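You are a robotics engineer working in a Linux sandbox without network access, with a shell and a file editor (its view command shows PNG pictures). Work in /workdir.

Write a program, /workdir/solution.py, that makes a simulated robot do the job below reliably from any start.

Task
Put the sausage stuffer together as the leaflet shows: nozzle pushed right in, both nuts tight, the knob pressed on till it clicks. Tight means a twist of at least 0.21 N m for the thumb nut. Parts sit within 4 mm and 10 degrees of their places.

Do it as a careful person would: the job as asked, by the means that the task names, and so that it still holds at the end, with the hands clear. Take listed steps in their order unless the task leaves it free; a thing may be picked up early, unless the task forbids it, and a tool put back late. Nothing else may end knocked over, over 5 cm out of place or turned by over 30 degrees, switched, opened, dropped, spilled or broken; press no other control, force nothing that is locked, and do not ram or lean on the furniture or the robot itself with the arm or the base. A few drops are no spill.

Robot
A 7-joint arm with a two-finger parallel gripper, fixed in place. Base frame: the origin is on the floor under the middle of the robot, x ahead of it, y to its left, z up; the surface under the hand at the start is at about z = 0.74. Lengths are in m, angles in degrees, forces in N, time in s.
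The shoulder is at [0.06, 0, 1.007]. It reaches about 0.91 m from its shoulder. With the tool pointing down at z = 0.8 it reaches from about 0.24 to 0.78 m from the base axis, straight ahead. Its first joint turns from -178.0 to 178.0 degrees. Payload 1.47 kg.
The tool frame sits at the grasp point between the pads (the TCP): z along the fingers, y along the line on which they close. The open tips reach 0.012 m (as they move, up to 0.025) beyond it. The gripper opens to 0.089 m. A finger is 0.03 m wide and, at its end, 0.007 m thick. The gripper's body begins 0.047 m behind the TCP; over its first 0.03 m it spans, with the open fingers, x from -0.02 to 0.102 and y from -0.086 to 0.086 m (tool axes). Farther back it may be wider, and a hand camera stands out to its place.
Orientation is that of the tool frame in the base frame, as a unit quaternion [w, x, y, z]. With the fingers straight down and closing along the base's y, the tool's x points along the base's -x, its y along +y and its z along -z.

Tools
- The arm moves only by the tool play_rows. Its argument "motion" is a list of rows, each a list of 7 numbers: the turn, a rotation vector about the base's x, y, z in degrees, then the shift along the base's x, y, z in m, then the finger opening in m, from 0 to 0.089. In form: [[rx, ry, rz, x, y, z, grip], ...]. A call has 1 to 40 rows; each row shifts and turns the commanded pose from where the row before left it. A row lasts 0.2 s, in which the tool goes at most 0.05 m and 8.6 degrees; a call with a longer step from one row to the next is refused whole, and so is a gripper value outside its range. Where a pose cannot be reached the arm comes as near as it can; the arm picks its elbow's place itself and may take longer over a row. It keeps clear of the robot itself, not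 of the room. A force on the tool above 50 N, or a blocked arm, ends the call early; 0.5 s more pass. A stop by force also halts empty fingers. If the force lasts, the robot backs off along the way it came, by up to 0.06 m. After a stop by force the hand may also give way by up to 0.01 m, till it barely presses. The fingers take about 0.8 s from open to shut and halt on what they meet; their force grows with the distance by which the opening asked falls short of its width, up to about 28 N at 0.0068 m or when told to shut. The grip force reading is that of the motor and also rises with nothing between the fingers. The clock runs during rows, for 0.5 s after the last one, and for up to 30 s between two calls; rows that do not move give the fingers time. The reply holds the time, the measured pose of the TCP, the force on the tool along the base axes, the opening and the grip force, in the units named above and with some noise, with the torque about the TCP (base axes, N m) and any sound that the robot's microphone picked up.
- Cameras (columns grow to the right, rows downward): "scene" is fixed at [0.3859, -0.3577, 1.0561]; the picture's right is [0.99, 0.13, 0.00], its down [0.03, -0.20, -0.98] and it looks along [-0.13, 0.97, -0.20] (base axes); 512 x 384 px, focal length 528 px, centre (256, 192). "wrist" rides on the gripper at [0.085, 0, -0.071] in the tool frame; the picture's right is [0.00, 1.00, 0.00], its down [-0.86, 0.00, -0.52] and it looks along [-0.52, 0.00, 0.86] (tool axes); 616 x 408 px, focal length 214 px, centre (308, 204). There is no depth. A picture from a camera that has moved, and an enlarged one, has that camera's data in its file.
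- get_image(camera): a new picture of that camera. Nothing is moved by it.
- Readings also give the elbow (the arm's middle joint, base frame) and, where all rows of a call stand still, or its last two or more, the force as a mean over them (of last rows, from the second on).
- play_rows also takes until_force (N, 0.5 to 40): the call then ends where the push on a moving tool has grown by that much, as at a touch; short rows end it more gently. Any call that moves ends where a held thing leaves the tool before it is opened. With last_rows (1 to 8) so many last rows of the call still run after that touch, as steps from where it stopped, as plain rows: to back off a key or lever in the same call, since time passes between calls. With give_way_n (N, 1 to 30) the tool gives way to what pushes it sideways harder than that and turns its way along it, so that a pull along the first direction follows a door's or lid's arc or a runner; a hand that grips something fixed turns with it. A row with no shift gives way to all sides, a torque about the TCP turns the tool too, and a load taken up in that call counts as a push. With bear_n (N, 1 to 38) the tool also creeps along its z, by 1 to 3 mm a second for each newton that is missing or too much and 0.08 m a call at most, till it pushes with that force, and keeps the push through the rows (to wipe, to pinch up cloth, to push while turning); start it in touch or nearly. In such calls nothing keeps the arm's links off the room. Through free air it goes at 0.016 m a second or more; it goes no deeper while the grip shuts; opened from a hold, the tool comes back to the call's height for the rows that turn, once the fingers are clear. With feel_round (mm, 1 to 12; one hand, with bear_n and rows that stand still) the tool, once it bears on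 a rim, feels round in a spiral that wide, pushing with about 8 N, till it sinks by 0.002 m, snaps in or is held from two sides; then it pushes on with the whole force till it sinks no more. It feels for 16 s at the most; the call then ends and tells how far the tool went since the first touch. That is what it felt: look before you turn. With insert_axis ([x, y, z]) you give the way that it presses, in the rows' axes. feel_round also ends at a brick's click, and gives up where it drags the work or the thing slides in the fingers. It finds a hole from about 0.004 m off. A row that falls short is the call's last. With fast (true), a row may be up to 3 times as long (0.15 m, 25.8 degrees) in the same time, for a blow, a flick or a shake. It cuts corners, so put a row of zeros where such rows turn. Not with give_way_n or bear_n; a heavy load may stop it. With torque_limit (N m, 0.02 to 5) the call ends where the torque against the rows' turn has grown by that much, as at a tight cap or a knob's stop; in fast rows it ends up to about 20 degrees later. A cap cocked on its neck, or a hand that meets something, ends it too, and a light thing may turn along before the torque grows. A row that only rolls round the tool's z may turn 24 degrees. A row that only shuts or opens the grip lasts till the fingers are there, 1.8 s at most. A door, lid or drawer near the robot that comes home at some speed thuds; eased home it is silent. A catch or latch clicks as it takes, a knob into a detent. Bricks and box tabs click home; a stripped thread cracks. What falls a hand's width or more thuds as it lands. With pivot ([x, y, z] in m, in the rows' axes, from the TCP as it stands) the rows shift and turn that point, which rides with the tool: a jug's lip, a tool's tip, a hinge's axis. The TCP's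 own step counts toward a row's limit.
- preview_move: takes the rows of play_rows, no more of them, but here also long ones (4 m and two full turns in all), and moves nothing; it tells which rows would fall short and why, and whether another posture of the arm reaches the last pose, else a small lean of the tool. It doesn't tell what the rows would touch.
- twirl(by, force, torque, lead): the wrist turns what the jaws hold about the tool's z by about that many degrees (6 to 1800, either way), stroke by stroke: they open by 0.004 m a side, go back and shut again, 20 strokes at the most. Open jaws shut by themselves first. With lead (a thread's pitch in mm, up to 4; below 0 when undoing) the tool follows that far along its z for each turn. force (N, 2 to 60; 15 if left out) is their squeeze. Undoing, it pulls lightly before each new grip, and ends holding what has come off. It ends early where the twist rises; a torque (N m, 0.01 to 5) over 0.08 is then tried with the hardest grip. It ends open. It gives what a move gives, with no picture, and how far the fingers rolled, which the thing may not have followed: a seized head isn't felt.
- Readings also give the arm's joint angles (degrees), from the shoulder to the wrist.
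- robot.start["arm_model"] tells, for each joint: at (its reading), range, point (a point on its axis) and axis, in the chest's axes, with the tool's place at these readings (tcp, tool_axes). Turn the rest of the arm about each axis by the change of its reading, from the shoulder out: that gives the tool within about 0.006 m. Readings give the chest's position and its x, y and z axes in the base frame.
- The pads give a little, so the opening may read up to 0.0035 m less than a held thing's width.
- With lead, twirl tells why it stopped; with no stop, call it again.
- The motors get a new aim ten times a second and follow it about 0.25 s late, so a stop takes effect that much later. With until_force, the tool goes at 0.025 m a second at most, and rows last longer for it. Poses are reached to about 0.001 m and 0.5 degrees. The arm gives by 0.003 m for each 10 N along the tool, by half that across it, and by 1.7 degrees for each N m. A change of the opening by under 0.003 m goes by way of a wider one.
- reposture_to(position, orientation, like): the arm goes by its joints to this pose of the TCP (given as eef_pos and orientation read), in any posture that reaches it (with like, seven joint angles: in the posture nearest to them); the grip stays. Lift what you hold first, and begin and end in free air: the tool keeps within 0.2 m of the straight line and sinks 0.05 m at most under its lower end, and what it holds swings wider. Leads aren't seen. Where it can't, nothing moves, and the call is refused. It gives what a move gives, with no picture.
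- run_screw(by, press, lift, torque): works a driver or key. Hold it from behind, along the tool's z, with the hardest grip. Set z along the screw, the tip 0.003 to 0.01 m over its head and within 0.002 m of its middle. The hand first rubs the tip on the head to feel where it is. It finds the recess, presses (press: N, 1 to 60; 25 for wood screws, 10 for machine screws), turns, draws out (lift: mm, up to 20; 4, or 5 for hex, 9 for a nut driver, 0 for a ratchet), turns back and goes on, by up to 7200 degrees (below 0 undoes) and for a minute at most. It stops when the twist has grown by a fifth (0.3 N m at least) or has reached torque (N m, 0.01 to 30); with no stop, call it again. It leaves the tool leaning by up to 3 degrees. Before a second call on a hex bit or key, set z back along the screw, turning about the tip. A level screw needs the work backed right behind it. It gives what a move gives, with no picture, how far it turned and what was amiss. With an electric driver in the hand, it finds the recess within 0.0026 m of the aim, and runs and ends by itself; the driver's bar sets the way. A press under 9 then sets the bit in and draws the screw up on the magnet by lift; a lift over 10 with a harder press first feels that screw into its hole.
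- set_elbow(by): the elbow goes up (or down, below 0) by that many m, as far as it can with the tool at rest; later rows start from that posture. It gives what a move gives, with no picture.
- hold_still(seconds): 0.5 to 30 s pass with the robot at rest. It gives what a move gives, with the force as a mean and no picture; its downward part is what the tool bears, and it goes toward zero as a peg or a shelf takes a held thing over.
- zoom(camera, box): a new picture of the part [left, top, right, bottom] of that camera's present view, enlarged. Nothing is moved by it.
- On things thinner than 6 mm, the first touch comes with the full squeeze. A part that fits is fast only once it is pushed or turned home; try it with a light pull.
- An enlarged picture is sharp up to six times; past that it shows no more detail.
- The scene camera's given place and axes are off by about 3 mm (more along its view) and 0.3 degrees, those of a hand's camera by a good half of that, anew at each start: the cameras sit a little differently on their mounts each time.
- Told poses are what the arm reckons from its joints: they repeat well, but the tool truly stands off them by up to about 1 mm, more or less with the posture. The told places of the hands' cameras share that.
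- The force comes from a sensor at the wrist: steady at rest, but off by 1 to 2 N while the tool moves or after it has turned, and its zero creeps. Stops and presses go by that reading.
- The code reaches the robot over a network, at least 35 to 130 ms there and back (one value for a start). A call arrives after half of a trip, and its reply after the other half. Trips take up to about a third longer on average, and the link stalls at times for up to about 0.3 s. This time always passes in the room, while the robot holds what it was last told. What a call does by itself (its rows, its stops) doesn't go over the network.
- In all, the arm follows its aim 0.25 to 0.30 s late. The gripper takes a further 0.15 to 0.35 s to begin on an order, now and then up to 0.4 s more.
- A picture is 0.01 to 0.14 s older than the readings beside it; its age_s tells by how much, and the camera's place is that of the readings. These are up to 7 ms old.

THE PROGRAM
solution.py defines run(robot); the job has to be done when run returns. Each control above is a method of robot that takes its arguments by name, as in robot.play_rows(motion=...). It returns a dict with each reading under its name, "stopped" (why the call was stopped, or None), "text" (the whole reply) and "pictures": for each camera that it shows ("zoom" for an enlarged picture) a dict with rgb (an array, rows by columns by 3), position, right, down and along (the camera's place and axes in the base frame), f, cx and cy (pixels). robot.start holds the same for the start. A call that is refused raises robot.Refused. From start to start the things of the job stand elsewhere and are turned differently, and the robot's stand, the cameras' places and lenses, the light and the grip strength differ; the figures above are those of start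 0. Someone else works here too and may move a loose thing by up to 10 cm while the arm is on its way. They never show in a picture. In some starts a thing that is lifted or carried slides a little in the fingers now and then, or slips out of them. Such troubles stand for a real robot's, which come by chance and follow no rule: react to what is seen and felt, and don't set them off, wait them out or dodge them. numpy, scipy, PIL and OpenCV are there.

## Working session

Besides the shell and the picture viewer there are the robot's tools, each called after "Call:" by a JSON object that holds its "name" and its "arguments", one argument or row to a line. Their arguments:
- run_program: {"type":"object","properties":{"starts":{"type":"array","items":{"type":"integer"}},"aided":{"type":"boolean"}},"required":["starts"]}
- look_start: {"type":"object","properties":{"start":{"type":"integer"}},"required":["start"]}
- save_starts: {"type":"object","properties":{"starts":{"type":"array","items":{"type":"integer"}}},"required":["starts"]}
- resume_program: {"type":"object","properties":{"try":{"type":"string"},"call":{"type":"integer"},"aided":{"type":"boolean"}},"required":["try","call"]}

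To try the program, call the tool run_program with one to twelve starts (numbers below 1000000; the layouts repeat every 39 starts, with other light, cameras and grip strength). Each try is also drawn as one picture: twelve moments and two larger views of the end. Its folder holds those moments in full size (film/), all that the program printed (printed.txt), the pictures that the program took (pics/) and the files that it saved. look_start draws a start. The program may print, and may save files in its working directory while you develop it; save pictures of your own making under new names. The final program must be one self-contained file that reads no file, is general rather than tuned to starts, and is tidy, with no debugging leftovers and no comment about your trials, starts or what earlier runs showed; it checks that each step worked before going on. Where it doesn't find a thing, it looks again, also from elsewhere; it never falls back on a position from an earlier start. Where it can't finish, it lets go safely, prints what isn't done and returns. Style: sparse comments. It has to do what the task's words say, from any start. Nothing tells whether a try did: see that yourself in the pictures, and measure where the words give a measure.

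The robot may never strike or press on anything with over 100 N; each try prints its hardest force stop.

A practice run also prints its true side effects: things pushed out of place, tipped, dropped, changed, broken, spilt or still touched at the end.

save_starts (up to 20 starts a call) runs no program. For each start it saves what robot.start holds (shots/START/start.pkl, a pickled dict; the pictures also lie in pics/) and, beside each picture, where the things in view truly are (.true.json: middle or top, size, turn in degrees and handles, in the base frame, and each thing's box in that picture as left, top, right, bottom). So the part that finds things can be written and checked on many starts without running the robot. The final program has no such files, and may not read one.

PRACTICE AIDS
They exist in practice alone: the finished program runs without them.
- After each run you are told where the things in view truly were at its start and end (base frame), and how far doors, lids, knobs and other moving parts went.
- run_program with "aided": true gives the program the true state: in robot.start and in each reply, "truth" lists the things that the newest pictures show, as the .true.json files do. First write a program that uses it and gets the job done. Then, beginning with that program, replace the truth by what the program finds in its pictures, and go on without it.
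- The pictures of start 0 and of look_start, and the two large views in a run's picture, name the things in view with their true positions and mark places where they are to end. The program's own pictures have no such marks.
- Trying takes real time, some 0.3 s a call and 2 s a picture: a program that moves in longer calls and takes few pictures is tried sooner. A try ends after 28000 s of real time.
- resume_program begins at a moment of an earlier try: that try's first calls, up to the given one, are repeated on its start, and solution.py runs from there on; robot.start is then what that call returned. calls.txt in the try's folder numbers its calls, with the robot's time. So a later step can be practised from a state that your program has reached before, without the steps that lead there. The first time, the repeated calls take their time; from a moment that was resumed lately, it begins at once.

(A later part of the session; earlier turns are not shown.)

View /workdir/tmp/a.png

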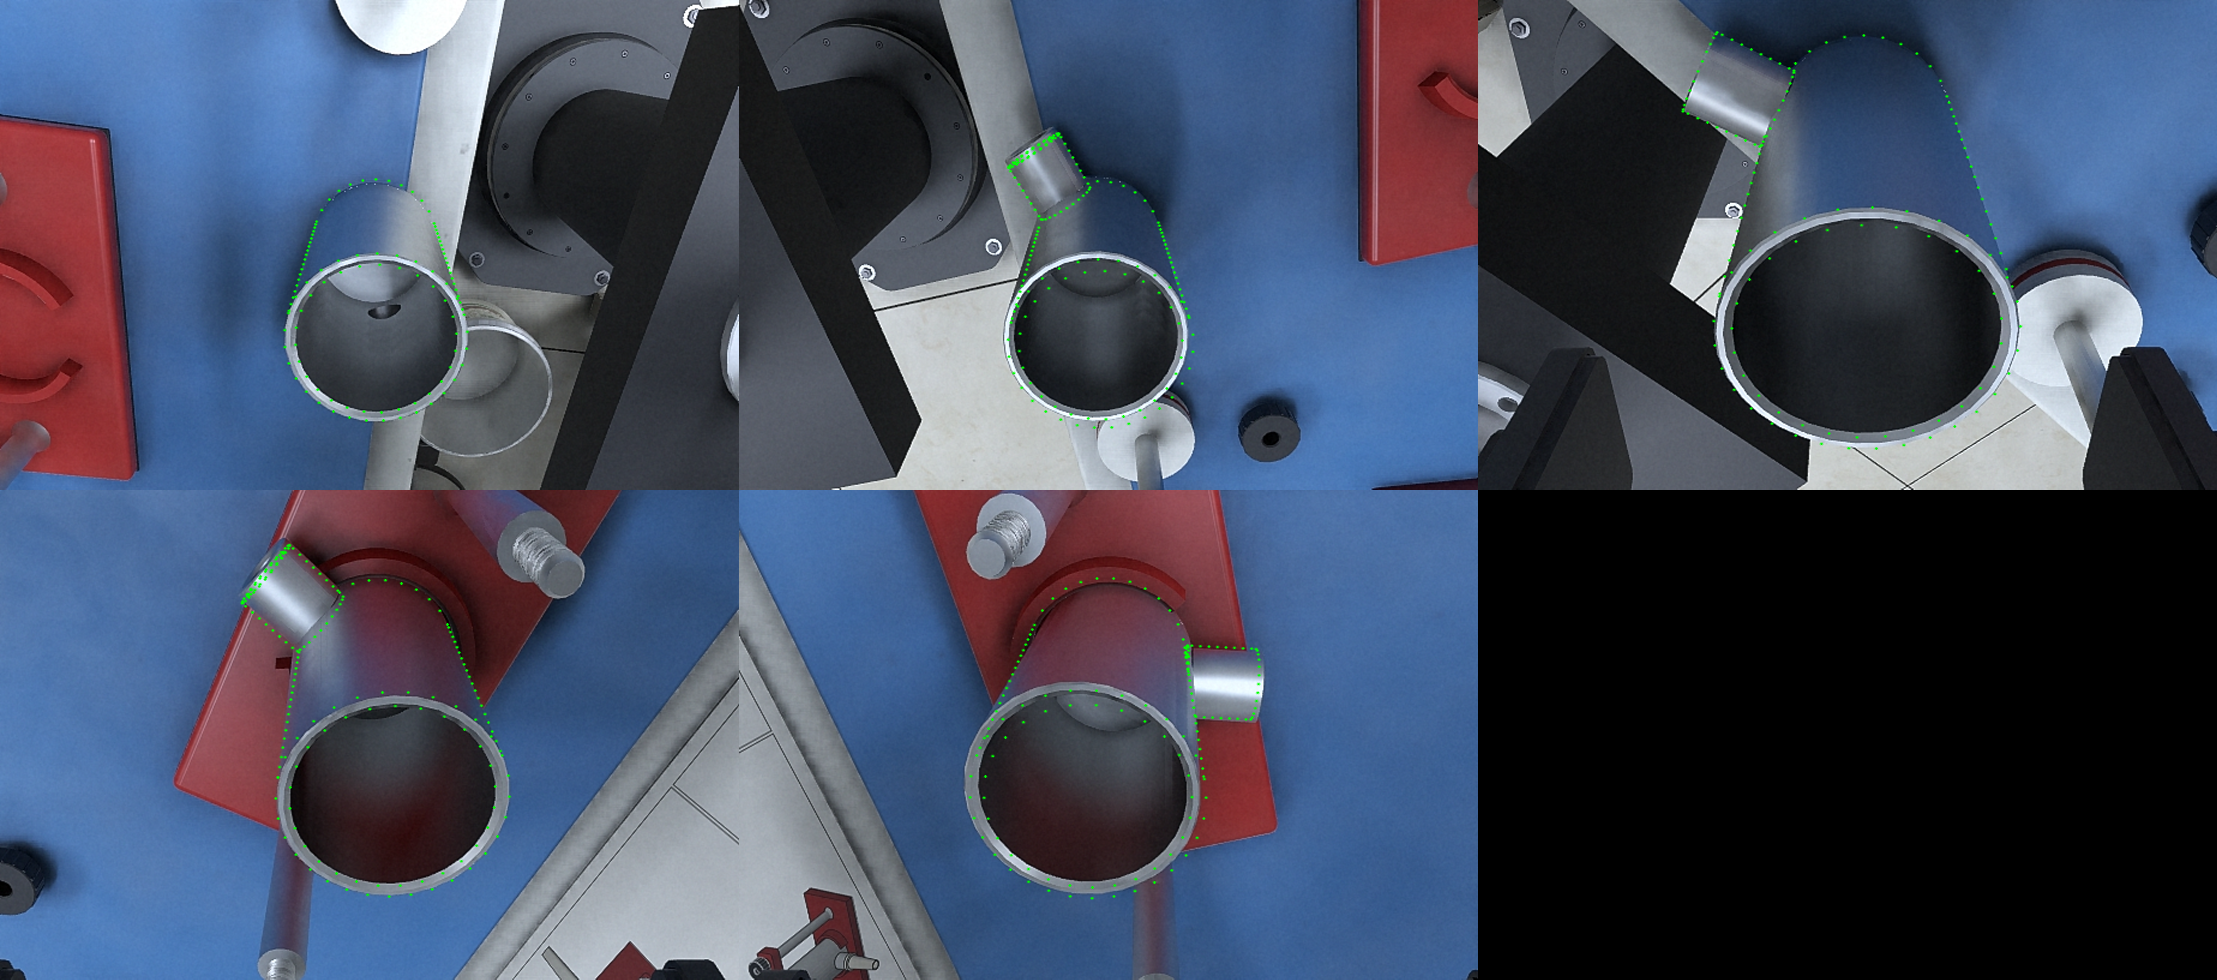

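```bash
cd /workdir; ls; wc -l src/*.py; cat build.sh; cat src/d_bench.py
```

```text
__pycache__
build.sh
dimfit.py
e1.py
e2.py
e2b.py
e3.py
e3h.py
e4.py
e5.py
e6.py
e7.py
e8.py
ed.py
lg.sh
lib0.py
mont.py
pics
pr.sh
rect.py
runs
shots
show.py
solution.py
src
start0
t.py
t_by.py
t_cal.py
t_cam.py
t_dbg.py
t_dbg2.py
t_dbg3.py
t_fr.py
t_hand.py
t_held.py
t_hold.py
t_imp.py
t_k.py
t_loc.py
t_low.py
t_low2.py
t_low3.py
t_ly.py
t_ly2.py
t_ly3.py
t_plan.py
t_rec.py
t_rec2.py
t_rim.py
t_spin.py
t_spin2.py
t_spin3.py
t_spin4.py
t_srch.py
t_stat.py
t_study.py
t_survey.py
t_trk.py
t_ver.py
tmp
tr.py
vt.py
  306 src/a_geometry.py
  232 src/b_vision.py
  191 src/c_arm.py
  271 src/d_bench.py
  326 src/e_plan.py
  565 src/f_job.py
   47 src/z_dev.py
 1938 total
#!/bin/sh
# sh build.sh [dev] [extra.py]; without dev, the log(...) and report(...) lines are dropped
cd /workdir
if [ "$1" = dev ]; then cat src/[a-y]_*.py > solution.py; [ -n "$2" ] && cat "$2" >> solution.py; cat src/z_dev.py >> solution.py
else cat src/[a-y]_*.py | grep -v '^ *\(log\|report\)(' > solution.py; fi
python3 -m py_compile solution.py && wc -l solution.py


# ---------------------------------------------------------------- what is on the bench

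HINT, FOUND, LIKELY, CERTAIN = 0.25, 0.42, 0.48, 0.68
TILE = 0.08
LEANINGS = (14, 25, 35, 45, 55, 68, 82, 91, 103, 115, 135, 157)
ON_BENCH = (0, 0, 6, 6 * MM, 6 * MM, 0)
ANY_WAY = (8, 8, 8, 6 * MM, 6 * MM, 6 * MM)


class Part(Thing):
    """A piece of the stuffer.

    width and held: its size across, and the stretches of its z axis, where the fingers may hold it (mm).
    tilts: the slopes of its z axis on which it can rest, the usual one first.
    bulk: its shape without what stands out to one side.
    steepest: the greatest slope that it may take when it leans on something.
    """

    def __init__(self, name, shape, colour, width=0, held=(), tilts=(0,), bulk=None, oblong=False, steepest=160):
        super().__init__(name, shape)
        self.bulk = bulk or shape
        self.colour, self.width, self.held = colour, width * MM, np.array(held) * MM
        self.tilts, self.oblong = tilts, oblong
        self.leanings = [tilt for tilt in LEANINGS if tilt < steepest and abs(np.subtract(tilts, tilt)).min() > 5]
        self.enough = FOUND if colour == STEEL else 0.55
        self.grain = np.clip(self.radius / 14, 2.5 * MM, 6 * MM)
        self.seat = None
        self.views, self.missed_grips = [], []

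    @property
    def tilt(self):
        return angle_between(self.pose[:3, 2], Z)

    @property
    def resting_tilt(self):
        return min(self.tilts, key=lambda tilt: abs(tilt - self.tilt))

    @property
    def level(self):
        return abs(self.pose[2, 2]) > 0.999

    def rotations(self, tilt):
        if tilt % 180 == 0:
            azimuths = np.arange(0, 180, 7.5) if self.oblong else [0]
        else:
            azimuths = np.arange(0, 360, 10 if self.radius > 0.03 else 20)
        return [turn(Z * azimuth) @ turn(X * tilt) for azimuth in azimuths]


class Bench:
    """The board and the parts, as last seen."""

    def __init__(self):
        self.board, self.cradle = Thing('board', BOARD), Thing('cradle', CRADLE)
        self.frame = Part('frame', FRAME, RED, oblong=True, steepest=0)
        self.barrel = Part('barrel', BARREL, STEEL, 57.6, [(70, 110), (45, 85)], (0, 90), TUBE, steepest=120)
        self.nozzle = Part('nozzle', NOZZLE, WHITE, 19, [(58, 88), (46, 76), (40, 70), (28, 58), (34, 64)], (90, 94))
        self.piston = Part('piston', PISTON, WHITE, 12, [(112, 152), (50, 90)], (0, 97))
        self.crossbar = Part('crossbar', CROSSBAR, RED, 30, [(0, 13)], oblong=True, steepest=100)
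        self.nuts = [Part(name, NUT, BLACK, 30, [(7.5, 18)], (0, 90, 47, 180)) for name in ('first nut', 'second nut')]
        self.ring = Part('stop ring', RING, YELLOW, 24, [(0, 18)], (0, 90), steepest=90)
        self.knob = Part('knob', KNOB, WHITE, 42, [(18, 28)], (0, 57, 180, 90))
        self.parts = [self.frame, self.crossbar, self.barrel, self.piston, self.nozzle, self.knob, self.ring, *self.nuts]
        self.mishap = np.full(3, np.inf)    # where the hand was when something last went wrong

    def others(self, *skipped):
        return [part for part in (*self.parts, self.cradle) if part.pose is not None and part not in skipped]

    def loose(self, *skipped):
        return [part for part in self.parts[1:] if part.pose is not None and not part.seat and part not in skipped]

    def built(self):
        return [part for part in self.parts if part.seat]

    @property
    def bridged(self):
        return self.crossbar.seat is not None and self.crossbar.pose is not None

    def support(self, points, margin=0, base=True):
        """The height of the table, the board, the frame's base or the seated crossbar under each point."""
        height = np.full(points.shape[:-1], TABLE_TOP)
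        for slab, size in ((self.board, (0.44, 0.15)), (self.frame, (0.09, 0.05)))[:1 + base]:
            if slab.pose is not None:
                height += 14 * MM * (abs(apply(inverse(slab.pose), points)[..., :2]) < np.add(size, margin)).all(-1)
        if self.bridged:
            local = apply(inverse(self.crossbar.pose), points)
            above = (abs(local[..., :2]) < np.add((0.08, 0.015), margin)).all(-1) & (local[..., 2] > 0)
            height[above] = self.crossbar.pose[2, 3] + 13 * MM
        return height

    def ground(self, points, margin, aside):
        """Like support, but with the leaflet that leans behind the board, taken to stand aside nearer."""
        x, y, _ = np.moveaxis(apply(inverse(self.board.pose), points), -1, 0)
        leaflet = np.minimum(TABLE_TOP + 1.9 * (y + aside - 0.177), 1.01) * (abs(x) < 0.27 + aside)
        return np.maximum(self.support(points, margin), leaflet)

    def rise(self, bodies, obstacles, aside, under):
        """How far the bodies must go up to stand clear above the ground and the obstacles."""
        points = np.concatenate([body.points for body in bodies])
        need = (self.ground(points, min(aside, under), aside) + under - points[:, 2]).max()
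        cloud = np.concatenate([points[:0]] + [thing.points for thing in obstacles])
        cloud = cloud[((cloud > points.min(0) - aside - 0.03) & (cloud < points.max(0) + [aside, aside, 1])).all(1)]
        solids = np.concatenate([body.solids for body in bodies])
        margins = aside * np.hypot(solids[..., :1], solids[..., 1:2]) + under * abs(solids[..., 2:3])
        enter, leave = crossing(solids, cloud, Z, margins)
        return np.max(-enter[enter < leave], initial=need)

    def find_board(self, views):
        """Finds the board as the rectangle of its size that takes in the most blue."""
        cell, count = 0.01, 240
        x, y = (np.indices((count, count))[::-1] - count // 2) * cell
        spots = np.c_[x.ravel(), y.ravel(), np.full(x.size, BOARD_TOP)]
        blue, seen = np.zeros((2, len(spots)), bool)
        for view in views:
            shown = view.shows(spots, [])
            blue |= shown & (view.read(1, View.BINS + BLUE, spots) > 0.8)
            seen |= shown
        evidence = (1.3 * blue - 0.3 * seen).reshape(x.shape)
        best = 0.08 / cell ** 2, None
        for angle in range(0, 180, 2):
            rotation = cv2.getRotationMatrix2D((count // 2, count // 2), angle, 1)
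            merit = cv2.boxFilter(cv2.warpAffine(evidence, rotation, x.shape), -1, (89, 31), normalize=False)
            _, top, _, corner = cv2.minMaxLoc(merit)
            if top > best[0]:
                best = top, turn(Z * angle) @ shift([*(np.array(corner) - count // 2) * cell, BOARD_TOP])
        if best[1] is None:
            return False
        self.board.pose = best[1] @ turn(Z * 180 * (best[1][:3, 1] @ best[1][:3, 3] < 0))
        fit(self.board, views, self.others(), (0, 0, 3, 0.03, 0.03, 0), (30 * MM, 15 * MM, 6 * MM, 3 * MM))
        return True

    def tiles(self, part, views):
        """The middles of the squares of the bench that show the part's colour, the likeliest first."""
        count = round(TILE / (4 * MM))
        x, y = np.meshgrid((np.arange(13 * count) + 0.5) / count - 6.5, (np.arange(5 * count) + 0.5) / count - 2.5)
        height = 0.07 if part.colour == STEEL else 0.014
        spots = apply(self.board.pose, np.c_[x.ravel() * TILE, y.ravel() * TILE, np.full(x.size, height)])
        total, seen_by = np.zeros(len(spots)), np.full(len(spots), 0.2)
        others = [other for other in self.others(part) if other is not self.cradle and other.colour == part.colour]
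        for view in views:
            seen = np.concatenate([view.shows(row, others) for row in np.array_split(spots, len(x))])
            level = view.level(4 * MM, np.linalg.norm(view.eye - self.board.centre))
            colour = view.read(level, View.BINS + part.colour, spots)
            total += seen * (ramp(colour, 0.6, 1) if part.colour == STEEL else colour)
            seen_by += seen
        share = cv2.blur((total / seen_by).reshape(x.shape), (3, 3))
        size = int(np.sort(np.ptp(part.shape.points, axis=0))[1] / (4 * MM)) + 4
        merit = share - 0.7 * cv2.morphologyEx(share, cv2.MORPH_OPEN, np.ones((size, size)))
        merit = merit.reshape(5, count, 13, count).max((1, 3)).ravel()
        middles = spots.reshape(5, count, 13, count, 3).mean((1, 3)).reshape(-1, 3)
        return [middles[i] for i in np.argsort(-merit) if merit[i] > 0.1]

    def score(self, part, views, pose=None, grain=1.5 * MM):
        scores, share = likeness(part.shape, part.pose if pose is None else pose, views, self.others(part), grain)
        return scores[0], share

    def sharpen(self, part, views, level):
        """Fits a roughly placed part to the pictures; level keeps it standing on what is under it."""
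        others = self.others(part)
        slack = ON_BENCH if level else ANY_WAY
        bulk = Thing(part.name, part.bulk, part.pose)
        fit(bulk, views, others, slack, (2 * part.grain, part.grain, *FINE))
        part.pose = bulk.pose
        if part is self.barrel:
            self.find_spout(views, range(0, 360, 4), (0, 180) if abs(part.pose[2, 2]) < 0.5 else (0,))
            fit(part, views, others, slack, FINE[1:])

    def find_spout(self, views, spins, flips=(0,)):
        """Turns the barrel about its axis, or end for end, to where the pictures show its spout."""
        tube = Thing('tube', TUBE, self.barrel.pose)
        hiders, floor = [tube, *self.others(self.barrel)], tube.points[:, 2].min() - 3 * MM

        def merit(pose):
            if apply(pose, SPOUT.points)[:, 2].min() < floor:
                return -1
            found = [view.evidence(SPOUT, pose, hiders, 0.7 * MM) for view in views]
            total = sum(share * edges[0] * colours[0] ** 2 for edges, colours, share in found)
            return total / max(sum(share for *_, share in found), 0.6)

        self.barrel.pose = max((tube.pose @ turn(Z * spin) @ turn(X * flip, tube.middle)
                                for spin, flip in product(spins, flips)), key=merit)

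    def overlaps(self, part):
        skin = thin(part.shape.skin, 200)
        core = apply(part.pose, skin[:, :3] - 4 * MM * skin[:, 3:6])
        in_collar = part is self.barrel and np.linalg.norm((part.pose - self.frame.pose)[:2, 3]) < 0.02
        others = self.others(part, self.cradle, self.frame if in_collar else None)
        return any((other.gaps(core) < -1.5 * MM).mean() > 0.04 for other in others)

    def on_board(self, part):
        return np.allclose(self.support(part.points, base=part is not self.frame), BOARD_TOP)

    def plausible(self, part):
        """Whether the part, as placed, rests on something and clear of the others."""
        x, y, _ = apply(inverse(self.board.pose), part.centre)
        sunk = (self.support(part.points, -4 * MM, part is not self.frame) - part.points[:, 2]).max()
        return abs(x) < 0.5 and -0.175 < y < 0.21 and abs(sunk) < 8 * MM and not self.overlaps(part)

    def in_the_open(self, part):
        return np.ptp(self.ground(part.points, 0, 8 * MM)) == 0 and \
            all(other.gaps(part.points).min() > 3 * MM for other in self.others(part))

    def balanced(self, part):
        """Whether the points at which the part, as placed, touches something lie round its middle."""
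        if abs(part.tilt - part.resting_tilt) < 3:
            return True
        points = thin(part.points, 600)
        heights = points[:, 2] - self.ground(points, 2 * MM, 8 * MM)
        gaps = np.min([heights, *(other.gaps(points) for other in self.others(part))], 0)
        reaches = (points[gaps < 4 * MM] - points.mean(0)) @ heading(np.arange(0, 360, 15)).T
        return reaches.max(0, initial=-1).min() > -5 * MM

    def judge(self, part, views, pose, level):
        """Sharpens a guess at the part's pose and scores it; unusual ways of lying count for less."""
        part.pose = pose
        self.sharpen(part, views, level)
        needless_tilt = not level and abs(part.pose[2, 2]) > 0.985 and self.in_the_open(part)
        if needless_tilt or not self.plausible(part):
            return 0, None
        score, share = self.score(part, views)
        score = (score + 2 * likeness(part.shape, part.pose, views, self.others(part), 1.5 * MM, most=200, contours=False)[0][0]) / 3
        oddities = not level, abs(part.tilt - part.tilts[0]) > 8, not self.on_board(part), not self.balanced(part)
        return score * ramp(share, 0.15, 0.6) - np.dot(oddities, (0.03 * (part.tilts[0] == 0), 0.02, 0.03, 0.15)), part.pose

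    def match(self, part, views, spot, span, tilts):
        """The best score and pose for the part in a square round the spot, resting at one of the tilts."""
        steps = np.linspace(-span / 2, span / 2, int(span / part.grain) + 2)
        grid = np.array([(x, y, 0) for x in steps for y in steps]) @ self.board.pose[:3, :3].T
        views = [view for view in views if view.shows(spot + thin(grid, 20), []).any()]
        others, guesses = self.others(part), []
        for tilt in tilts:
            for rotation in part.rotations(tilt):
                pose = shift(spot) @ rotation @ shift(-part.bulk.bounds[0])
                edges = apply(pose, part.bulk.edges[:, 0])
                foot = np.r_[edges[edges[:, 2] < edges[:, 2].min() + MM, :2].mean(0), spot[2]]
                heights = self.support(foot + grid, 5 * MM, part is not self.frame)
                height = heights[abs(heights - spot[2]).argmin()]
                pose, shifts = raised(pose, height - edges[:, 2].min()), grid + np.outer(heights - height, Z)
                scores, _ = likeness(part.bulk, pose, views, others, part.grain, shifts, 50)
                peaks = scores == cv2.dilate(scores.reshape(len(steps), -1), np.ones((3, 3))).ravel()
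                guesses += [(scores[i], tilt, shift(shifts[i]) @ pose) for i in np.nonzero(peaks & (scores > HINT))[0]]
        guesses.sort(key=lambda guess: -guess[0])
        found = []
        for tilt in tilts:
            rivals = [guess for guess in guesses if guess[1] == tilt]
            for rough, _, pose in rivals[:3]:
                if rough > 0.7 * (rivals if tilt in part.tilts else guesses)[0][0]:
                    found.append(self.judge(part, views, pose, tilt % 180 == 0))
        found.sort(key=lambda entry: -entry[0])
        found += [self.judge(part, views, pose, False) for score, pose in found[:3] if score > 0]
        part.pose = None
        return max([(0, None), *found], key=lambda entry: entry[0])

    def search(self, part, views):
        """Scores and poses at which the pictures may show the part, the likeliest first."""
        part.pose = None
        near, far, found = [], [], []
        ledges = apply(self.crossbar.pose, np.array([(-40, 0, 25), (40, 0, 25)]) * MM) if self.bridged else []
        for spot in (*self.tiles(part, views), *ledges):
            (near if np.linalg.norm((spot - self.mishap)[:2]) < 0.17 else far).append(spot)
        for spots, tilts, least in ((near, part.tilts, part.enough), (near, part.leanings, part.enough),
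                                    (far, part.tilts[:1], part.enough), (far, part.tilts[1:], HINT)):
            for spot in spots:
                found.append(self.match(part, views, spot, TILE, tilts))
                if found[-1][0] > CERTAIN:
                    yield found.pop()
            found.sort(key=lambda entry: entry[0])
            while found and found[-1][0] > least:
                yield found.pop()
```

```bash
cd /workdir; cat src/f_job.py
```

```text
# ---------------------------------------------------------------- the job

TIGHTENING = 0.3
THREAD_PITCH = 1.25
TWIRL_SIDE = 120
SURVEYS = (     # the camera's height, side and stops along the board, and the score that will do
    (1.05, 0, (0.25, 0, -0.25), LIKELY),
    (1.0, 70, (-0.3, -0.1, 0.1, 0.3), LIKELY),
    (1.0, -70, (0.3, 0.1, -0.1, -0.3), FOUND),
)


class Job:
    def __init__(self, robot):
        self.arm, self.bench = Arm(robot), Bench()
        self.planner = Planner(self.bench)
        self.load = None        # the part in the fingers
        self.hold = None        # its pose in the tool frame
        self.span = None        # its width between the pads
        self.imprint = None     # how it looked when it was gripped
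        self.frame_lost = True

    # ------------------------------------------------------------ moving

    def route(self, start, goal):
        if self.load:
            return self.planner.route(start, goal, self.span, self.load, self.hold, thorough=True)
        return self.planner.route(start, goal, self.arm.opening, lowest=CRUISE)

    def home(self, pose):
        return self.planner.home(pose, apply(self.hold, self.load.shape.points)[:, 2].max() if self.load else 0)

    def go(self, goal):
        """Takes the hand toward goal, straight or else high over everything; True if it arrived."""
        arm = self.arm
        legs = [self.route(arm.aim, goal)]
        if None in legs:
            stops = arm.aim, self.home(arm.aim), self.home(goal), goal
            legs = [self.route(*ends) for ends in zip(stops, stops[1:])]
        if None in legs:
            raise Upset('there is no free way')
        arm.follow(sum(legs, []), 0.025 if self.load else 0.045, rest=1)
        return np.linalg.norm(difference(arm.pose, goal)[1]) < 6 * MM

    def travel(self, goal):
        """Goes to goal. If the elbow has wandered to the side, it is first brought back up in free air."""
        arm = self.arm
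        arm.raise_elbow()
        if (self.load or arm.elbow_swing < 60) and self.go(goal):
            return
        home = self.home(arm.aim)
        self.go(home)
        arm.repose(home)
        if not self.go(goal):
            raise Upset('the hand did not arrive')

    def withdraw(self):
        """Sets down what the fingers still hold, opens them a little and goes straight up."""
        arm = self.arm
        if self.load:
            self.load.pose = self.load = None
            with suppress(Upset):
                arm.feel(Z * (TABLE_TOP - arm.aim[2, 3]))
        if arm.opening == 0:
            with suppress(Upset):
                arm.grip(arm.width + 0.012)
        with suppress(Upset):
            rises = np.arange(0, CLEAR - arm.aim[2, 3], 0.005)
            arm.nudge(Z * max((rise for rise in rises if posture(raised(arm.aim, rise))[1] < 1), default=0), 0.02)

    # ------------------------------------------------------------ looking

    def views_round(self, points, margin, sides):
        """Pictures of the points from above, with the camera on each of these sides."""
        arm, views = self.arm, []
        for side in sorted(sides, reverse=bool(station(arm.aim)[3] > 0)):
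            self.travel(self.planner.lookout(np.reshape(points, (-1, 3)).mean(0), CRUISE, side))
            if arm.opening < WIDE_OPEN:
                arm.grip(WIDE_OPEN)
            views.append(arm.look(points, margin))
        return views

    def overlook(self, x, height, turned):
        """Takes the camera over the board, x from its middle."""
        board = self.bench.board.pose
        spot = apply(board, np.array([x, -0.04, 0]))
        side = wrap(bearing(board[:3, 1]) - bearing(spot - SHOULDER))
        self.travel(self.planner.lookout(spot, height, np.clip(side + turned, -130, 130), 15))

    def find_board(self):
        arm = self.arm
        arm.repose(self.planner.lookout(arm.pose[:3, 3], 1.08, 0))
        views = [arm.wrist_view, arm.scene_view]
        for direction in (0, 60, -60):
            if self.bench.find_board(views):
                return
            arm.repose(self.planner.lookout(SHOULDER + heading(direction) * 0.45, 1.12, 0, 15))
            views.append(arm.look())
        if not self.bench.find_board(views):
            raise Failure('the board is not to be seen')

    def find_frame(self):
        """Finds the frame and, while it is bare, calibrates the hand's camera on it."""
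        bench, frame = self.bench, self.bench.frame
        for part in (frame, *bench.built()):
            part.pose = None
        for x in (0, -0.15, 0.15):
            self.overlook(x, 1.05, 0)
            views = [self.arm.look()]
            bench.find_board(views)
            score, pose = next(bench.search(frame, views), (0, None))
            if score > FOUND:
                break
        else:
            raise Failure('the frame is not to be seen')
        frame.pose = pose
        views = self.views_round(frame.points, 0, (-110, 0, 110))
        bench.sharpen(frame, views, True)
        frame.pose = max((frame.pose, frame.pose @ turn(Z * 180)),
                         key=lambda pose: likeness(COLLAR_BACK, pose, views, [], 1.5 * MM)[0][0])
        fit(frame, views, [], ON_BENCH, COARSE, calibrate=not bench.built())
        for part in bench.built():
            part.pose = part.seat.pose
        self.frame_lost = bench.score(frame, views)[0] < FOUND
        report(frame, f'found {bench.score(frame, views)[0]:.2f} mount {np.round(views[0].mount[:3, 3] * 1000, 1)}')
        if self.frame_lost:
            raise Upset('the frame is not where it was')

    def locate(self, wary):
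        """Searches the bench, from more and more sides, for whatever is lost."""
        arm, bench = self.arm, self.bench
        if bench.board.pose is None:
            self.find_board()
        if self.frame_lost:
            self.find_frame()
        for height, turned, stops, least in SURVEYS:
            if all(part.pose is not None for part in bench.parts):
                return
            views = []
            for x in stops:
                self.overlook(x, height, turned)
                corners = [(x + dx, dy, dz) for dx in (-0.22, 0.22) for dy in (-0.19, 0.16) for dz in (0, 0.08)]
                views.append(arm.look(apply(bench.board.pose, np.array(corners))))
            fit(bench.board, views, bench.others(), (0, 0, 1, 0.01, 0.01, 0), COARSE)
            for part in bench.parts:
                if part.pose is None:
                    self.identify(part, views, wary or part is bench.barrel, least)
            if bench.cradle.pose is None and bench.nozzle.pose is not None:
                nozzle = bench.nozzle.pose
                bench.cradle.pose = shift(nozzle[:3, 3]) @ turn(Z * (facing(nozzle) + 90)) @ turn(X * 90)
        lost = [part.name for part in bench.parts if part.pose is None]
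        if lost:
            raise Failure('not to be seen: ' + ', '.join(lost))

    def identify(self, part, views, wary, least):
        """Takes a closer look at the spots where the pictures may show the part, and settles on the best."""
        studied, best = [], (0, None, [])
        for score, pose in self.bench.search(part, views):
            part.pose, part.views = pose, []
            report(part, f'candidate {score:.2f}')
            if score > 0.6 and abs(part.tilt - part.tilts[0]) < 5 and self.bench.on_board(part) and not wary:
                return
            if all(np.linalg.norm(part.centre - centre) > 0.015 for centre in studied):
                studied.append(part.centre)
                best = max(best, (self.study(part, least), part.pose, part.views), key=lambda entry: entry[0])
            part.pose = None
            if best[0] > part.enough or len(studied) == 5:
                break
        _, part.pose, part.views = best

    def study(self, part, least=LIKELY):
        """Works out from two sides how the part lies and returns the score, 0 if it is not there."""
        centre = apply(part.pose, part.bulk.bounds[0])
        part.views = self.views_round(centre, part.radius + 0.02, (-80, 80))
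        score, part.pose = self.bench.match(part, part.views, centre, 10 * part.grain, (*part.tilts, *part.leanings))
        report(part, f'studied {score:.2f}')
        if score < least:
            score, part.pose = 0, None
        return score

    def refit(self, part, least=HINT):
        """Corrects a loose part's pose by a close picture."""
        bench, before = self.bench, part.pose
        view = self.arm.look(part.points, 4 * MM)
        views, slack = ([view], ON_BENCH) if part.level else ([*part.views, view], ANY_WAY)
        fit(part, views, bench.others(part), slack, COARSE)
        if part is bench.barrel:
            bench.find_spout([*part.views, view], range(-20, 21, 2))
            fit(part, views, bench.others(part), slack, FINE[1:])
        moved = np.linalg.norm(part.centre - apply(before, part.middle))
        report(part, f'refit {bench.score(part, [view])[0]:.2f} moved {moved * 1000:.1f}')
        if bench.score(part, [view])[0] < np.interp(moved / MM, (2, 6, 8), (least, FOUND, 1)) and not self.study(part):
            raise Upset(f'the {part.name} is not where it was')

    def check_surroundings(self, part):
        """Makes sure that the things round the part still stand where they were seen."""
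        bench, view = self.bench, self.arm.look()
        for other in (bench.frame, *bench.loose(part)):
            score, share = bench.score(other, [view], grain=4 * MM)
            if np.linalg.norm(other.centre - part.centre) < 0.25 and share > 0.6 and score < HINT:
                log('   missing', other.name, round(score, 2), round(share, 2))
                self.frame_lost = other is bench.frame
                if self.frame_lost or not self.study(other):
                    raise Upset(f'the {other.name} is not where it was')

    def refit_assembly(self, views):
        """Corrects the pose of all that is built so far."""
        bench, frame = self.bench, self.bench.frame
        if bench.score(frame, views)[1] < 0.1:
            return
        fit(frame, views, bench.others(), (0, 0, 2, 3 * MM, 3 * MM, 0),
            riders=[part for part in bench.built() if part is not bench.nozzle])
        score, share = bench.score(frame, views)
        report(frame, f'assembly {score:.2f} {share:.2f}')
        if share > 0.4 and score < HINT:
            self.frame_lost = True
            raise Upset('the frame is not where it was')

    def look_at_load(self):
        self.load.pose = self.arm.pose @ self.hold
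        return self.arm.look(self.load.points, 0.012)

    def check_hold(self):
        """Follows the part if it has slid in the fingers."""
        arm, load = self.arm, self.load
        if arm.width < self.span - 6 * MM:
            raise Slip(f'the {load.name} is out of the fingers')
        view = self.look_at_load()
        load.pose = self.imprint.track(load.pose, view, self.bench.others(load))
        log('   hold', load.name, round(self.imprint.support(load.pose, view, self.bench.others(load)) or -1, 2), *[np.round(v * k, 1) for v, k in zip(difference(self.hold, inverse(arm.pose) @ load.pose), (1, 1000))])
        report(load, 'held')
        self.hold = inverse(arm.pose) @ load.pose

    # ------------------------------------------------------------ handling

    def choose(self, part, seats):
        """A plan to bring the part to a seat, after moving aside what stands in the way."""
        planner, tool = self.planner, self.arm.aim
        chosen = planner.plan(part, seats, tool)
        blockers = sorted(self.bench.loose(part), key=lambda other: -np.linalg.norm(other.centre - part.centre))
        if not chosen and planner.feasible(part, seats, tool, blockers):
            for other in list(blockers):
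                if planner.feasible(part, seats, tool, [blocker for blocker in blockers if blocker is not other]):
                    blockers.remove(other)
            for other in blockers:
                self.park(other, [part])
            chosen = planner.plan(part, seats, tool)
        if not chosen:
            self.dislodge(part)
            raise Upset(f'the {part.name} could not be taken where it lay')
        return chosen

    def dislodge(self, part):
        """Lifts or drags the part into the open, if it can. Afterwards it has to be found anew."""
        arm, seats = self.arm, self.planner.parking(part)
        if not (self.bench.on_board(part) and self.bench.in_the_open(part)) and self.planner.plan(part, seats, arm.aim):
            self.carry(part, seats)
        elif drag := self.planner.drag(part):
            start, by = drag
            arm.grip(0)
            self.travel(self.planner.hover(part, start, 0))
            if arm.feel(difference(arm.aim, start)[1] - Z * 5 * MM, 4, 0.002):
                arm.follow([arm.aim] * 3 + [shift(by) @ arm.aim], 0.004, bear_n=TOUCH, until_force=2.5 * TOUCH)
            arm.nudge(Z * 0.04)
        part.pose = None

    def take(self, part, seats):
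        """Grips the part in a way that suits one of the seats, and returns that seat."""
        arm, planner = self.arm, self.planner
        plan, steady = self.choose(part, seats), False
        for approach in range(4):
            arm.opening = min(arm.opening, plan.opening)
            self.travel(planner.hover(part, plan.pick, plan.opening))
            if arm.opening < plan.opening:
                arm.grip(plan.opening)
            before = part.centre
            self.refit(part, 0.4 * HINT if steady else HINT)
            steady = np.linalg.norm(part.centre - before) < 3 * MM
            if approach == 0:
                self.check_surroundings(part)
            plan = self.choose(part, seats)
            hover = planner.hover(part, plan.pick, plan.opening)
            spin, slide = difference(arm.aim, hover)
            if np.linalg.norm(slide) < 0.01 and np.linalg.norm(spin) < 8:
                break
        else:
            raise Upset(f'the {part.name} does not keep still')
        arm.opening = plan.opening
        arm.follow([hover], 0.015, rest=2)
        part.missed_grips.append(plan.pick)
        if arm.feel(difference(hover, plan.pick)[1]) and arm.pose[2, 3] > plan.pick[2, 3] + 2 * MM:
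            part.pose = None
            raise Upset(f'the fingers met something on the way to the {part.name}')
        arm.grip(0)
        if abs(arm.width - plan.width) > (7 if plan.seat.makeshift else 4) * MM:
            part.pose = None
            raise Upset(f'the fingers missed the {part.name}')
        self.load, self.hold, self.span = part, inverse(arm.pose) @ part.pose, plan.width
        if not plan.seat.makeshift:
            self.hold = self.centred(part, self.hold)
        part.views = []
        self.imprint = Imprint(part, self.look_at_load(), self.bench.others(part))
        report(part, f'gripped, {len(self.imprint.rows)} edges')
        return plan.seat

    @staticmethod
    def centred(part, hold):
        """The part's pose in the tool frame once the pads have squared it up."""
        middle = Z * np.clip(apply(inverse(hold), Z * 0.01)[2], part.held.min(), part.held.max())
        for axis in (2, 0)[:1 + part.oblong]:
            squared = swing(hold[:3, axis], hold[:3, axis] * [1, 0, 1])
            hold = shift(apply(hold, middle)) @ squared @ shift(-apply(hold, middle)) @ hold
        return shift(-Y * apply(hold, middle)[1]) @ hold

    def entry(self, seat, gap):
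        """The tool pose with the load that far before the seat's mouth."""
        return shift(seat.way * (seat.depth + gap)) @ seat.pose @ inverse(self.hold)

    def offset(self, seat):
        return difference(seat.pose, self.arm.pose @ self.hold)[1]

    def shortfall(self, seat):
        return self.offset(seat) @ seat.way

    def over(self, seat):
        return np.linalg.norm(np.cross(self.offset(seat), seat.way)) < 8 * MM

    def lift(self, seat):
        """Takes the load up a little or, if it is at the seat, squares it up and draws it back."""
        arm, load, nozzle = self.arm, self.load, self.bench.nozzle
        pose = arm.pose @ self.hold
        if not self.over(seat):
            if nozzle.seat and nozzle.covers(apply(pose, load.shape.points)):
                arm.feel(nozzle.seat.way * (0.095 + load.radius - (pose - nozzle.pose)[:3, 3] @ nozzle.seat.way))
            return arm.nudge(Z * 0.03, 0.008)
        squared = swing(pose[:3, 2], seat.pose[:3, 2])[:3, :3] @ pose[:3, :3]
        cocked = np.radians(angle_between(pose[:3, 2], seat.pose[:3, 2]))
        if seat.depth and 0.03 < cocked < 0.4:
            pose[:3, :3], pose[:3, 3] = squared, pose[:3, 3] + seat.way * cocked * np.hypot(*load.shape.points.T[:2]).max()
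            arm.follow([pose @ inverse(self.hold)], 0.001, until_force=2 * TOUCH)
        if arm.feel(seat.way * max(seat.depth + 0.015 - self.shortfall(seat), 0.005), 2 * TOUCH):
            raise Jam(f'the {load.name} is stuck')

    def slide_in(self, seat):
        """Pushes the load toward its seat, feeling round for the way in wherever it catches; True if it never did."""
        arm, caught = self.arm, np.inf
        while True:
            arm.feel(-seat.way * (self.shortfall(seat) + 6 * MM), stride=0.002 if seat.way[2] > 0.9 else 0.001)
            log('   short', self.load.name, round(self.shortfall(seat) * 1000, 1))
            if not seat.depth or not 2.5 * MM < self.shortfall(seat) < caught - 2 * MM:
                return caught == np.inf and self.shortfall(seat) < 2.5 * MM
            caught = self.shortfall(seat)
            arm.play(np.zeros((2, 6)), bear_n=10, feel_round=3, insert_axis=(-seat.way).tolist())

    def push_home(self, seat):
        """Pushes a load that already sticks in a level seat the rest of the way; True if that did it."""
        if seat.way[2] > 0.9 or not self.over(seat) or self.shortfall(seat) > seat.depth:
            return False
        self.slide_in(seat)
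        return self.shortfall(seat) < 2.5 * MM

    def insert(self, seat):
        """Brings the load to the seat and puts it in."""
        arm, bench = self.arm, self.bench
        self.travel(raised(self.entry(seat, 0.015), 0.01))
        for _ in range(3):
            self.check_hold()
            if seat.depth:
                views = [arm.look(apply(seat.pose, Z * seat.depth), max(self.load.radius, 0.05))]
                self.refit_assembly(views)
                if seat.base is not bench.frame:
                    fit(seat.base, views, bench.others(), (0, 0, 0, 0.5 * MM, 0.5 * MM, 0), FINE[1:])
                report(seat.base, 'as base')
            arm.place_exactly(self.entry(seat, 0.004 if seat.depth else 0.01))
            if not self.slide_in(seat):
                self.check_hold()
            if self.shortfall(seat) < (max(seat.depth / 4, 3 * MM) if seat.depth else 8 * MM):
                return
            self.lift(seat)
        raise Upset(f'the {self.load.name} does not go in')

    def release(self):
        arm, part, others = self.arm, self.load, self.bench.others(self.load)
        part.pose, self.load = arm.pose @ self.hold, None
        arm.grip(self.planner.room([arm.pose], self.span, others)[1] or self.span + 0.01)
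        top = max(thing.points[:, 2].max() for thing in (part, *others)
                  if np.linalg.norm((thing.centre - part.centre)[:2]) < 0.01)
        arm.nudge(Z * (top + 0.015 - arm.hand.points[:, 2].min()))

    def carry(self, part, seats):
        """Moves the part to one of the seats and returns that seat. If it cannot, it puts the part back."""
        seat, board = self.take(part, seats), self.bench.board
        origin = Seat(board, inverse(board.pose) @ part.pose)
        try:
            if not self.push_home(seat):
                self.lift(seat)
                self.check_hold()
                self.insert(seat)
        except Slip:
            part.pose, part.missed_grips, self.load = None, [], None
            if not seat.depth or not self.over(seat):
                raise
            self.withdraw()
            part.pose = seat.pose
            return seat
        except Jam as jam:
            print(f'letting go: {jam}')
        except Upset:
            self.lift(seat)
            self.insert(origin)
            self.release()
            self.settle(part, origin)
            raise
        self.release()
        part.missed_grips = []
        return seat

    def bring(self, part, seats):
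        """Carries the part to a seat, by way of another spot if no one grip will do."""
        if not self.planner.feasible(part, seats, self.arm.aim, self.bench.loose(part)):
            self.settle(part, self.carry(part, self.planner.stages(part, seats, self.arm.aim)))
        return self.carry(part, seats)

    def settle(self, part, seat):
        """Sees how a part that was set down on the board has come to rest."""
        part.pose = seat.pose
        if part.level and part is not self.bench.barrel:
            self.refit(part)
        elif not self.study(part):
            raise Upset(f'the {part.name} is not where it was put')

    def park(self, part, avoid=()):
        self.settle(part, self.carry(part, self.planner.parking(part, part.resting_tilt, avoid)))

    def make_room(self, part, seat):
        """Moves away the parts that could not be taken any more with this one in its seat."""
        bench, seated = self.bench, Thing(part.name, part.shape, seat.pose)
        built = [*bench.others(*bench.loose()), seated]
        for other in bench.loose(part):
            near = np.linalg.norm(other.centre - bench.frame.centre) < 0.22
            if near and (seated.covers(other.points) or not self.planner.within_grasp(other, built)):
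                self.park(other)

    # ------------------------------------------------------------ the steps

    def verify(self, part, seat):
        """Checks from two sides that the part sits in its seat, and counts it as built in."""
        bench = self.bench
        views = part.views = self.views_round(part.points, 0.02, (-110, 110))
        self.refit_assembly(views)
        others, shifts = bench.others(part), np.outer(np.arange(-4 * MM, seat.depth + 4 * MM, MM), seat.way)
        scores, _ = likeness(part.shape, seat.pose, views, others, 1.5 * MM, shifts, 300)
        found = []
        for pose, reaches in product((part.pose, shift(shifts[scores.argmax()]) @ seat.pose), (COARSE, FINE)):
            part.pose = pose
            fit(part, views, others, ANY_WAY, reaches)
            found.append(part.pose)
        part.pose = max(found, key=lambda pose: bench.score(part, views, pose)[0])
        spin, slide = difference(seat.pose, part.pose)
        log('   verify', part.name, np.round(spin, 1), np.round(slide * 1000, 1), round(bench.score(part, views)[0], 2))
        report(part, 'verified')
        if bench.score(part, views)[0] < 0.8 * FOUND:
            part.pose = part.seat = None
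            raise Upset(f'the {part.name} is not to be seen in its place')
        if slide @ seat.way > 3 * MM or angle_between(part.pose[:3, 2], seat.way) > 8 \
                or part is bench.barrel and np.linalg.norm(spin) > 3:
            raise Upset(f'the {part.name} does not sit right')
        if seat.way[2] > 0.9:
            part.pose = seat.pose
            fit(part, views, others, (0, 0, 4, 2 * MM, 2 * MM, 0))
            report(part, 'seated')
        part.seat = seat

    def install(self, part, seat):
        self.make_room(part, seat)
        for tilt, beyond in ((90, 120), (0, 10)):
            if part.tilts[0] == 0 and part.tilt > beyond:
                self.settle(part, self.bring(part, self.planner.parking(part, tilt)))
        self.verify(part, self.bring(part, [seat]))

    def screw_on(self, nut, x):
        arm, frame = self.arm, self.bench.frame
        if not nut.seat:
            self.install(nut, Seat(frame, shift([x, 0, 146 * MM]), 7 * MM))
        spot = apply(frame.pose, np.array([x, 0, 170 * MM]))
        arm.opening = nut.width + 0.014
        self.travel(tool_pose(spot + Z * 0.035, bearing(spot - SHOULDER) + TWIRL_SIDE))
        if arm.feel(-Z * 0.035):
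            raise Upset(f'the fingers met something on the way to the {nut.name}')
        for _ in range(6):
            arm.call('twirl', by=1800, force=15, torque=TIGHTENING, lead=THREAD_PITCH)
            tight = 'rose to the torque' in arm.reading['text']
            arm.unwind(np.r_[arm.pose[:2, 3], spot[2]], TWIRL_SIDE)
            if tight:
                break
        arm.nudge(Z * 0.04)
        self.verify(nut, Seat(frame, shift([x, 0, 138 * MM]), 15 * MM))
        if not tight:
            raise Upset(f'the {nut.name} does not come tight')

    def press_on(self, knob):
        arm = self.arm
        if not knob.seat:
            arm.clicked = False
            self.install(knob, Seat(self.bench.piston, shift(Z * 157 * MM), 10 * MM))
        for force in (15, 25, 35):
            if not arm.clicked:
                top = apply(knob.pose, Z * 34 * MM)
                self.travel(tool_pose(top + Z * 0.045, bearing(top - SHOULDER)))
                arm.grip(0)
                arm.feel(-Z * 0.04, force, 0.001)
                arm.nudge(Z * 0.03)
        if not arm.clicked:
            raise Failure('the knob does not click')

    def recheck(self, part, seat):
        """Makes sure that a part that only slides in is still at home."""
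        if part.seat:
            part.seat = None
            self.verify(part, seat)
        else:
            self.install(part, seat)

    def steps(self):
        bench = self.bench
        frame, barrel, piston = bench.frame, bench.barrel, bench.piston
        outlet = Seat(barrel, OUTLET @ shift(Z * 33.5 * MM), 18 * MM, (0,))
        return [
            ('barrel in the frame', self.install, barrel, Seat(frame, shift(Z * 14 * MM), 14 * MM, (0,))),
            ('nozzle pushed in', self.install, bench.nozzle, outlet),
            ('piston in the barrel', self.install, piston, Seat(barrel, shift(Z * 4 * MM), 106 * MM)),
            ('crossbar on the posts', self.install, bench.crossbar, Seat(frame, shift(Z * 125 * MM), 60 * MM, (0, 180))),
            ('first nut tight', self.screw_on, bench.nuts[0], POST_X),
            ('second nut tight', self.screw_on, bench.nuts[1], -POST_X),
            ('stop ring on the rod', self.install, bench.ring, Seat(piston, shift(Z * 120 * MM), 47 * MM)),
            ('knob clicked on', self.press_on, bench.knob),
            ('last check of the nozzle', self.recheck, bench.nozzle, outlet),
        ]

    def attempt(self, step, *arguments):
        for tries in range(8):
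            try:
                self.locate(wary=tries > 0)
                return step(*arguments)
            except Upset as upset:
                print(f'trying again: {upset}')
                self.bench.mishap = self.arm.pose[:3, 3]
                self.withdraw()
        raise Failure('a step went wrong too often')


def run(robot):
    job = Job(robot)
    steps = job.steps()
    try:
        while steps:
            log('STEP', steps[0][0])
            job.attempt(*steps[0][1:])
            steps.pop(0)
        print('The stuffer is put together.')
    except (Failure, robot.Refused) as reason:
        print(f'Stopped: {reason}. Not done: ' + ', '.join(step[0] for step in steps))
    job.withdraw()
```

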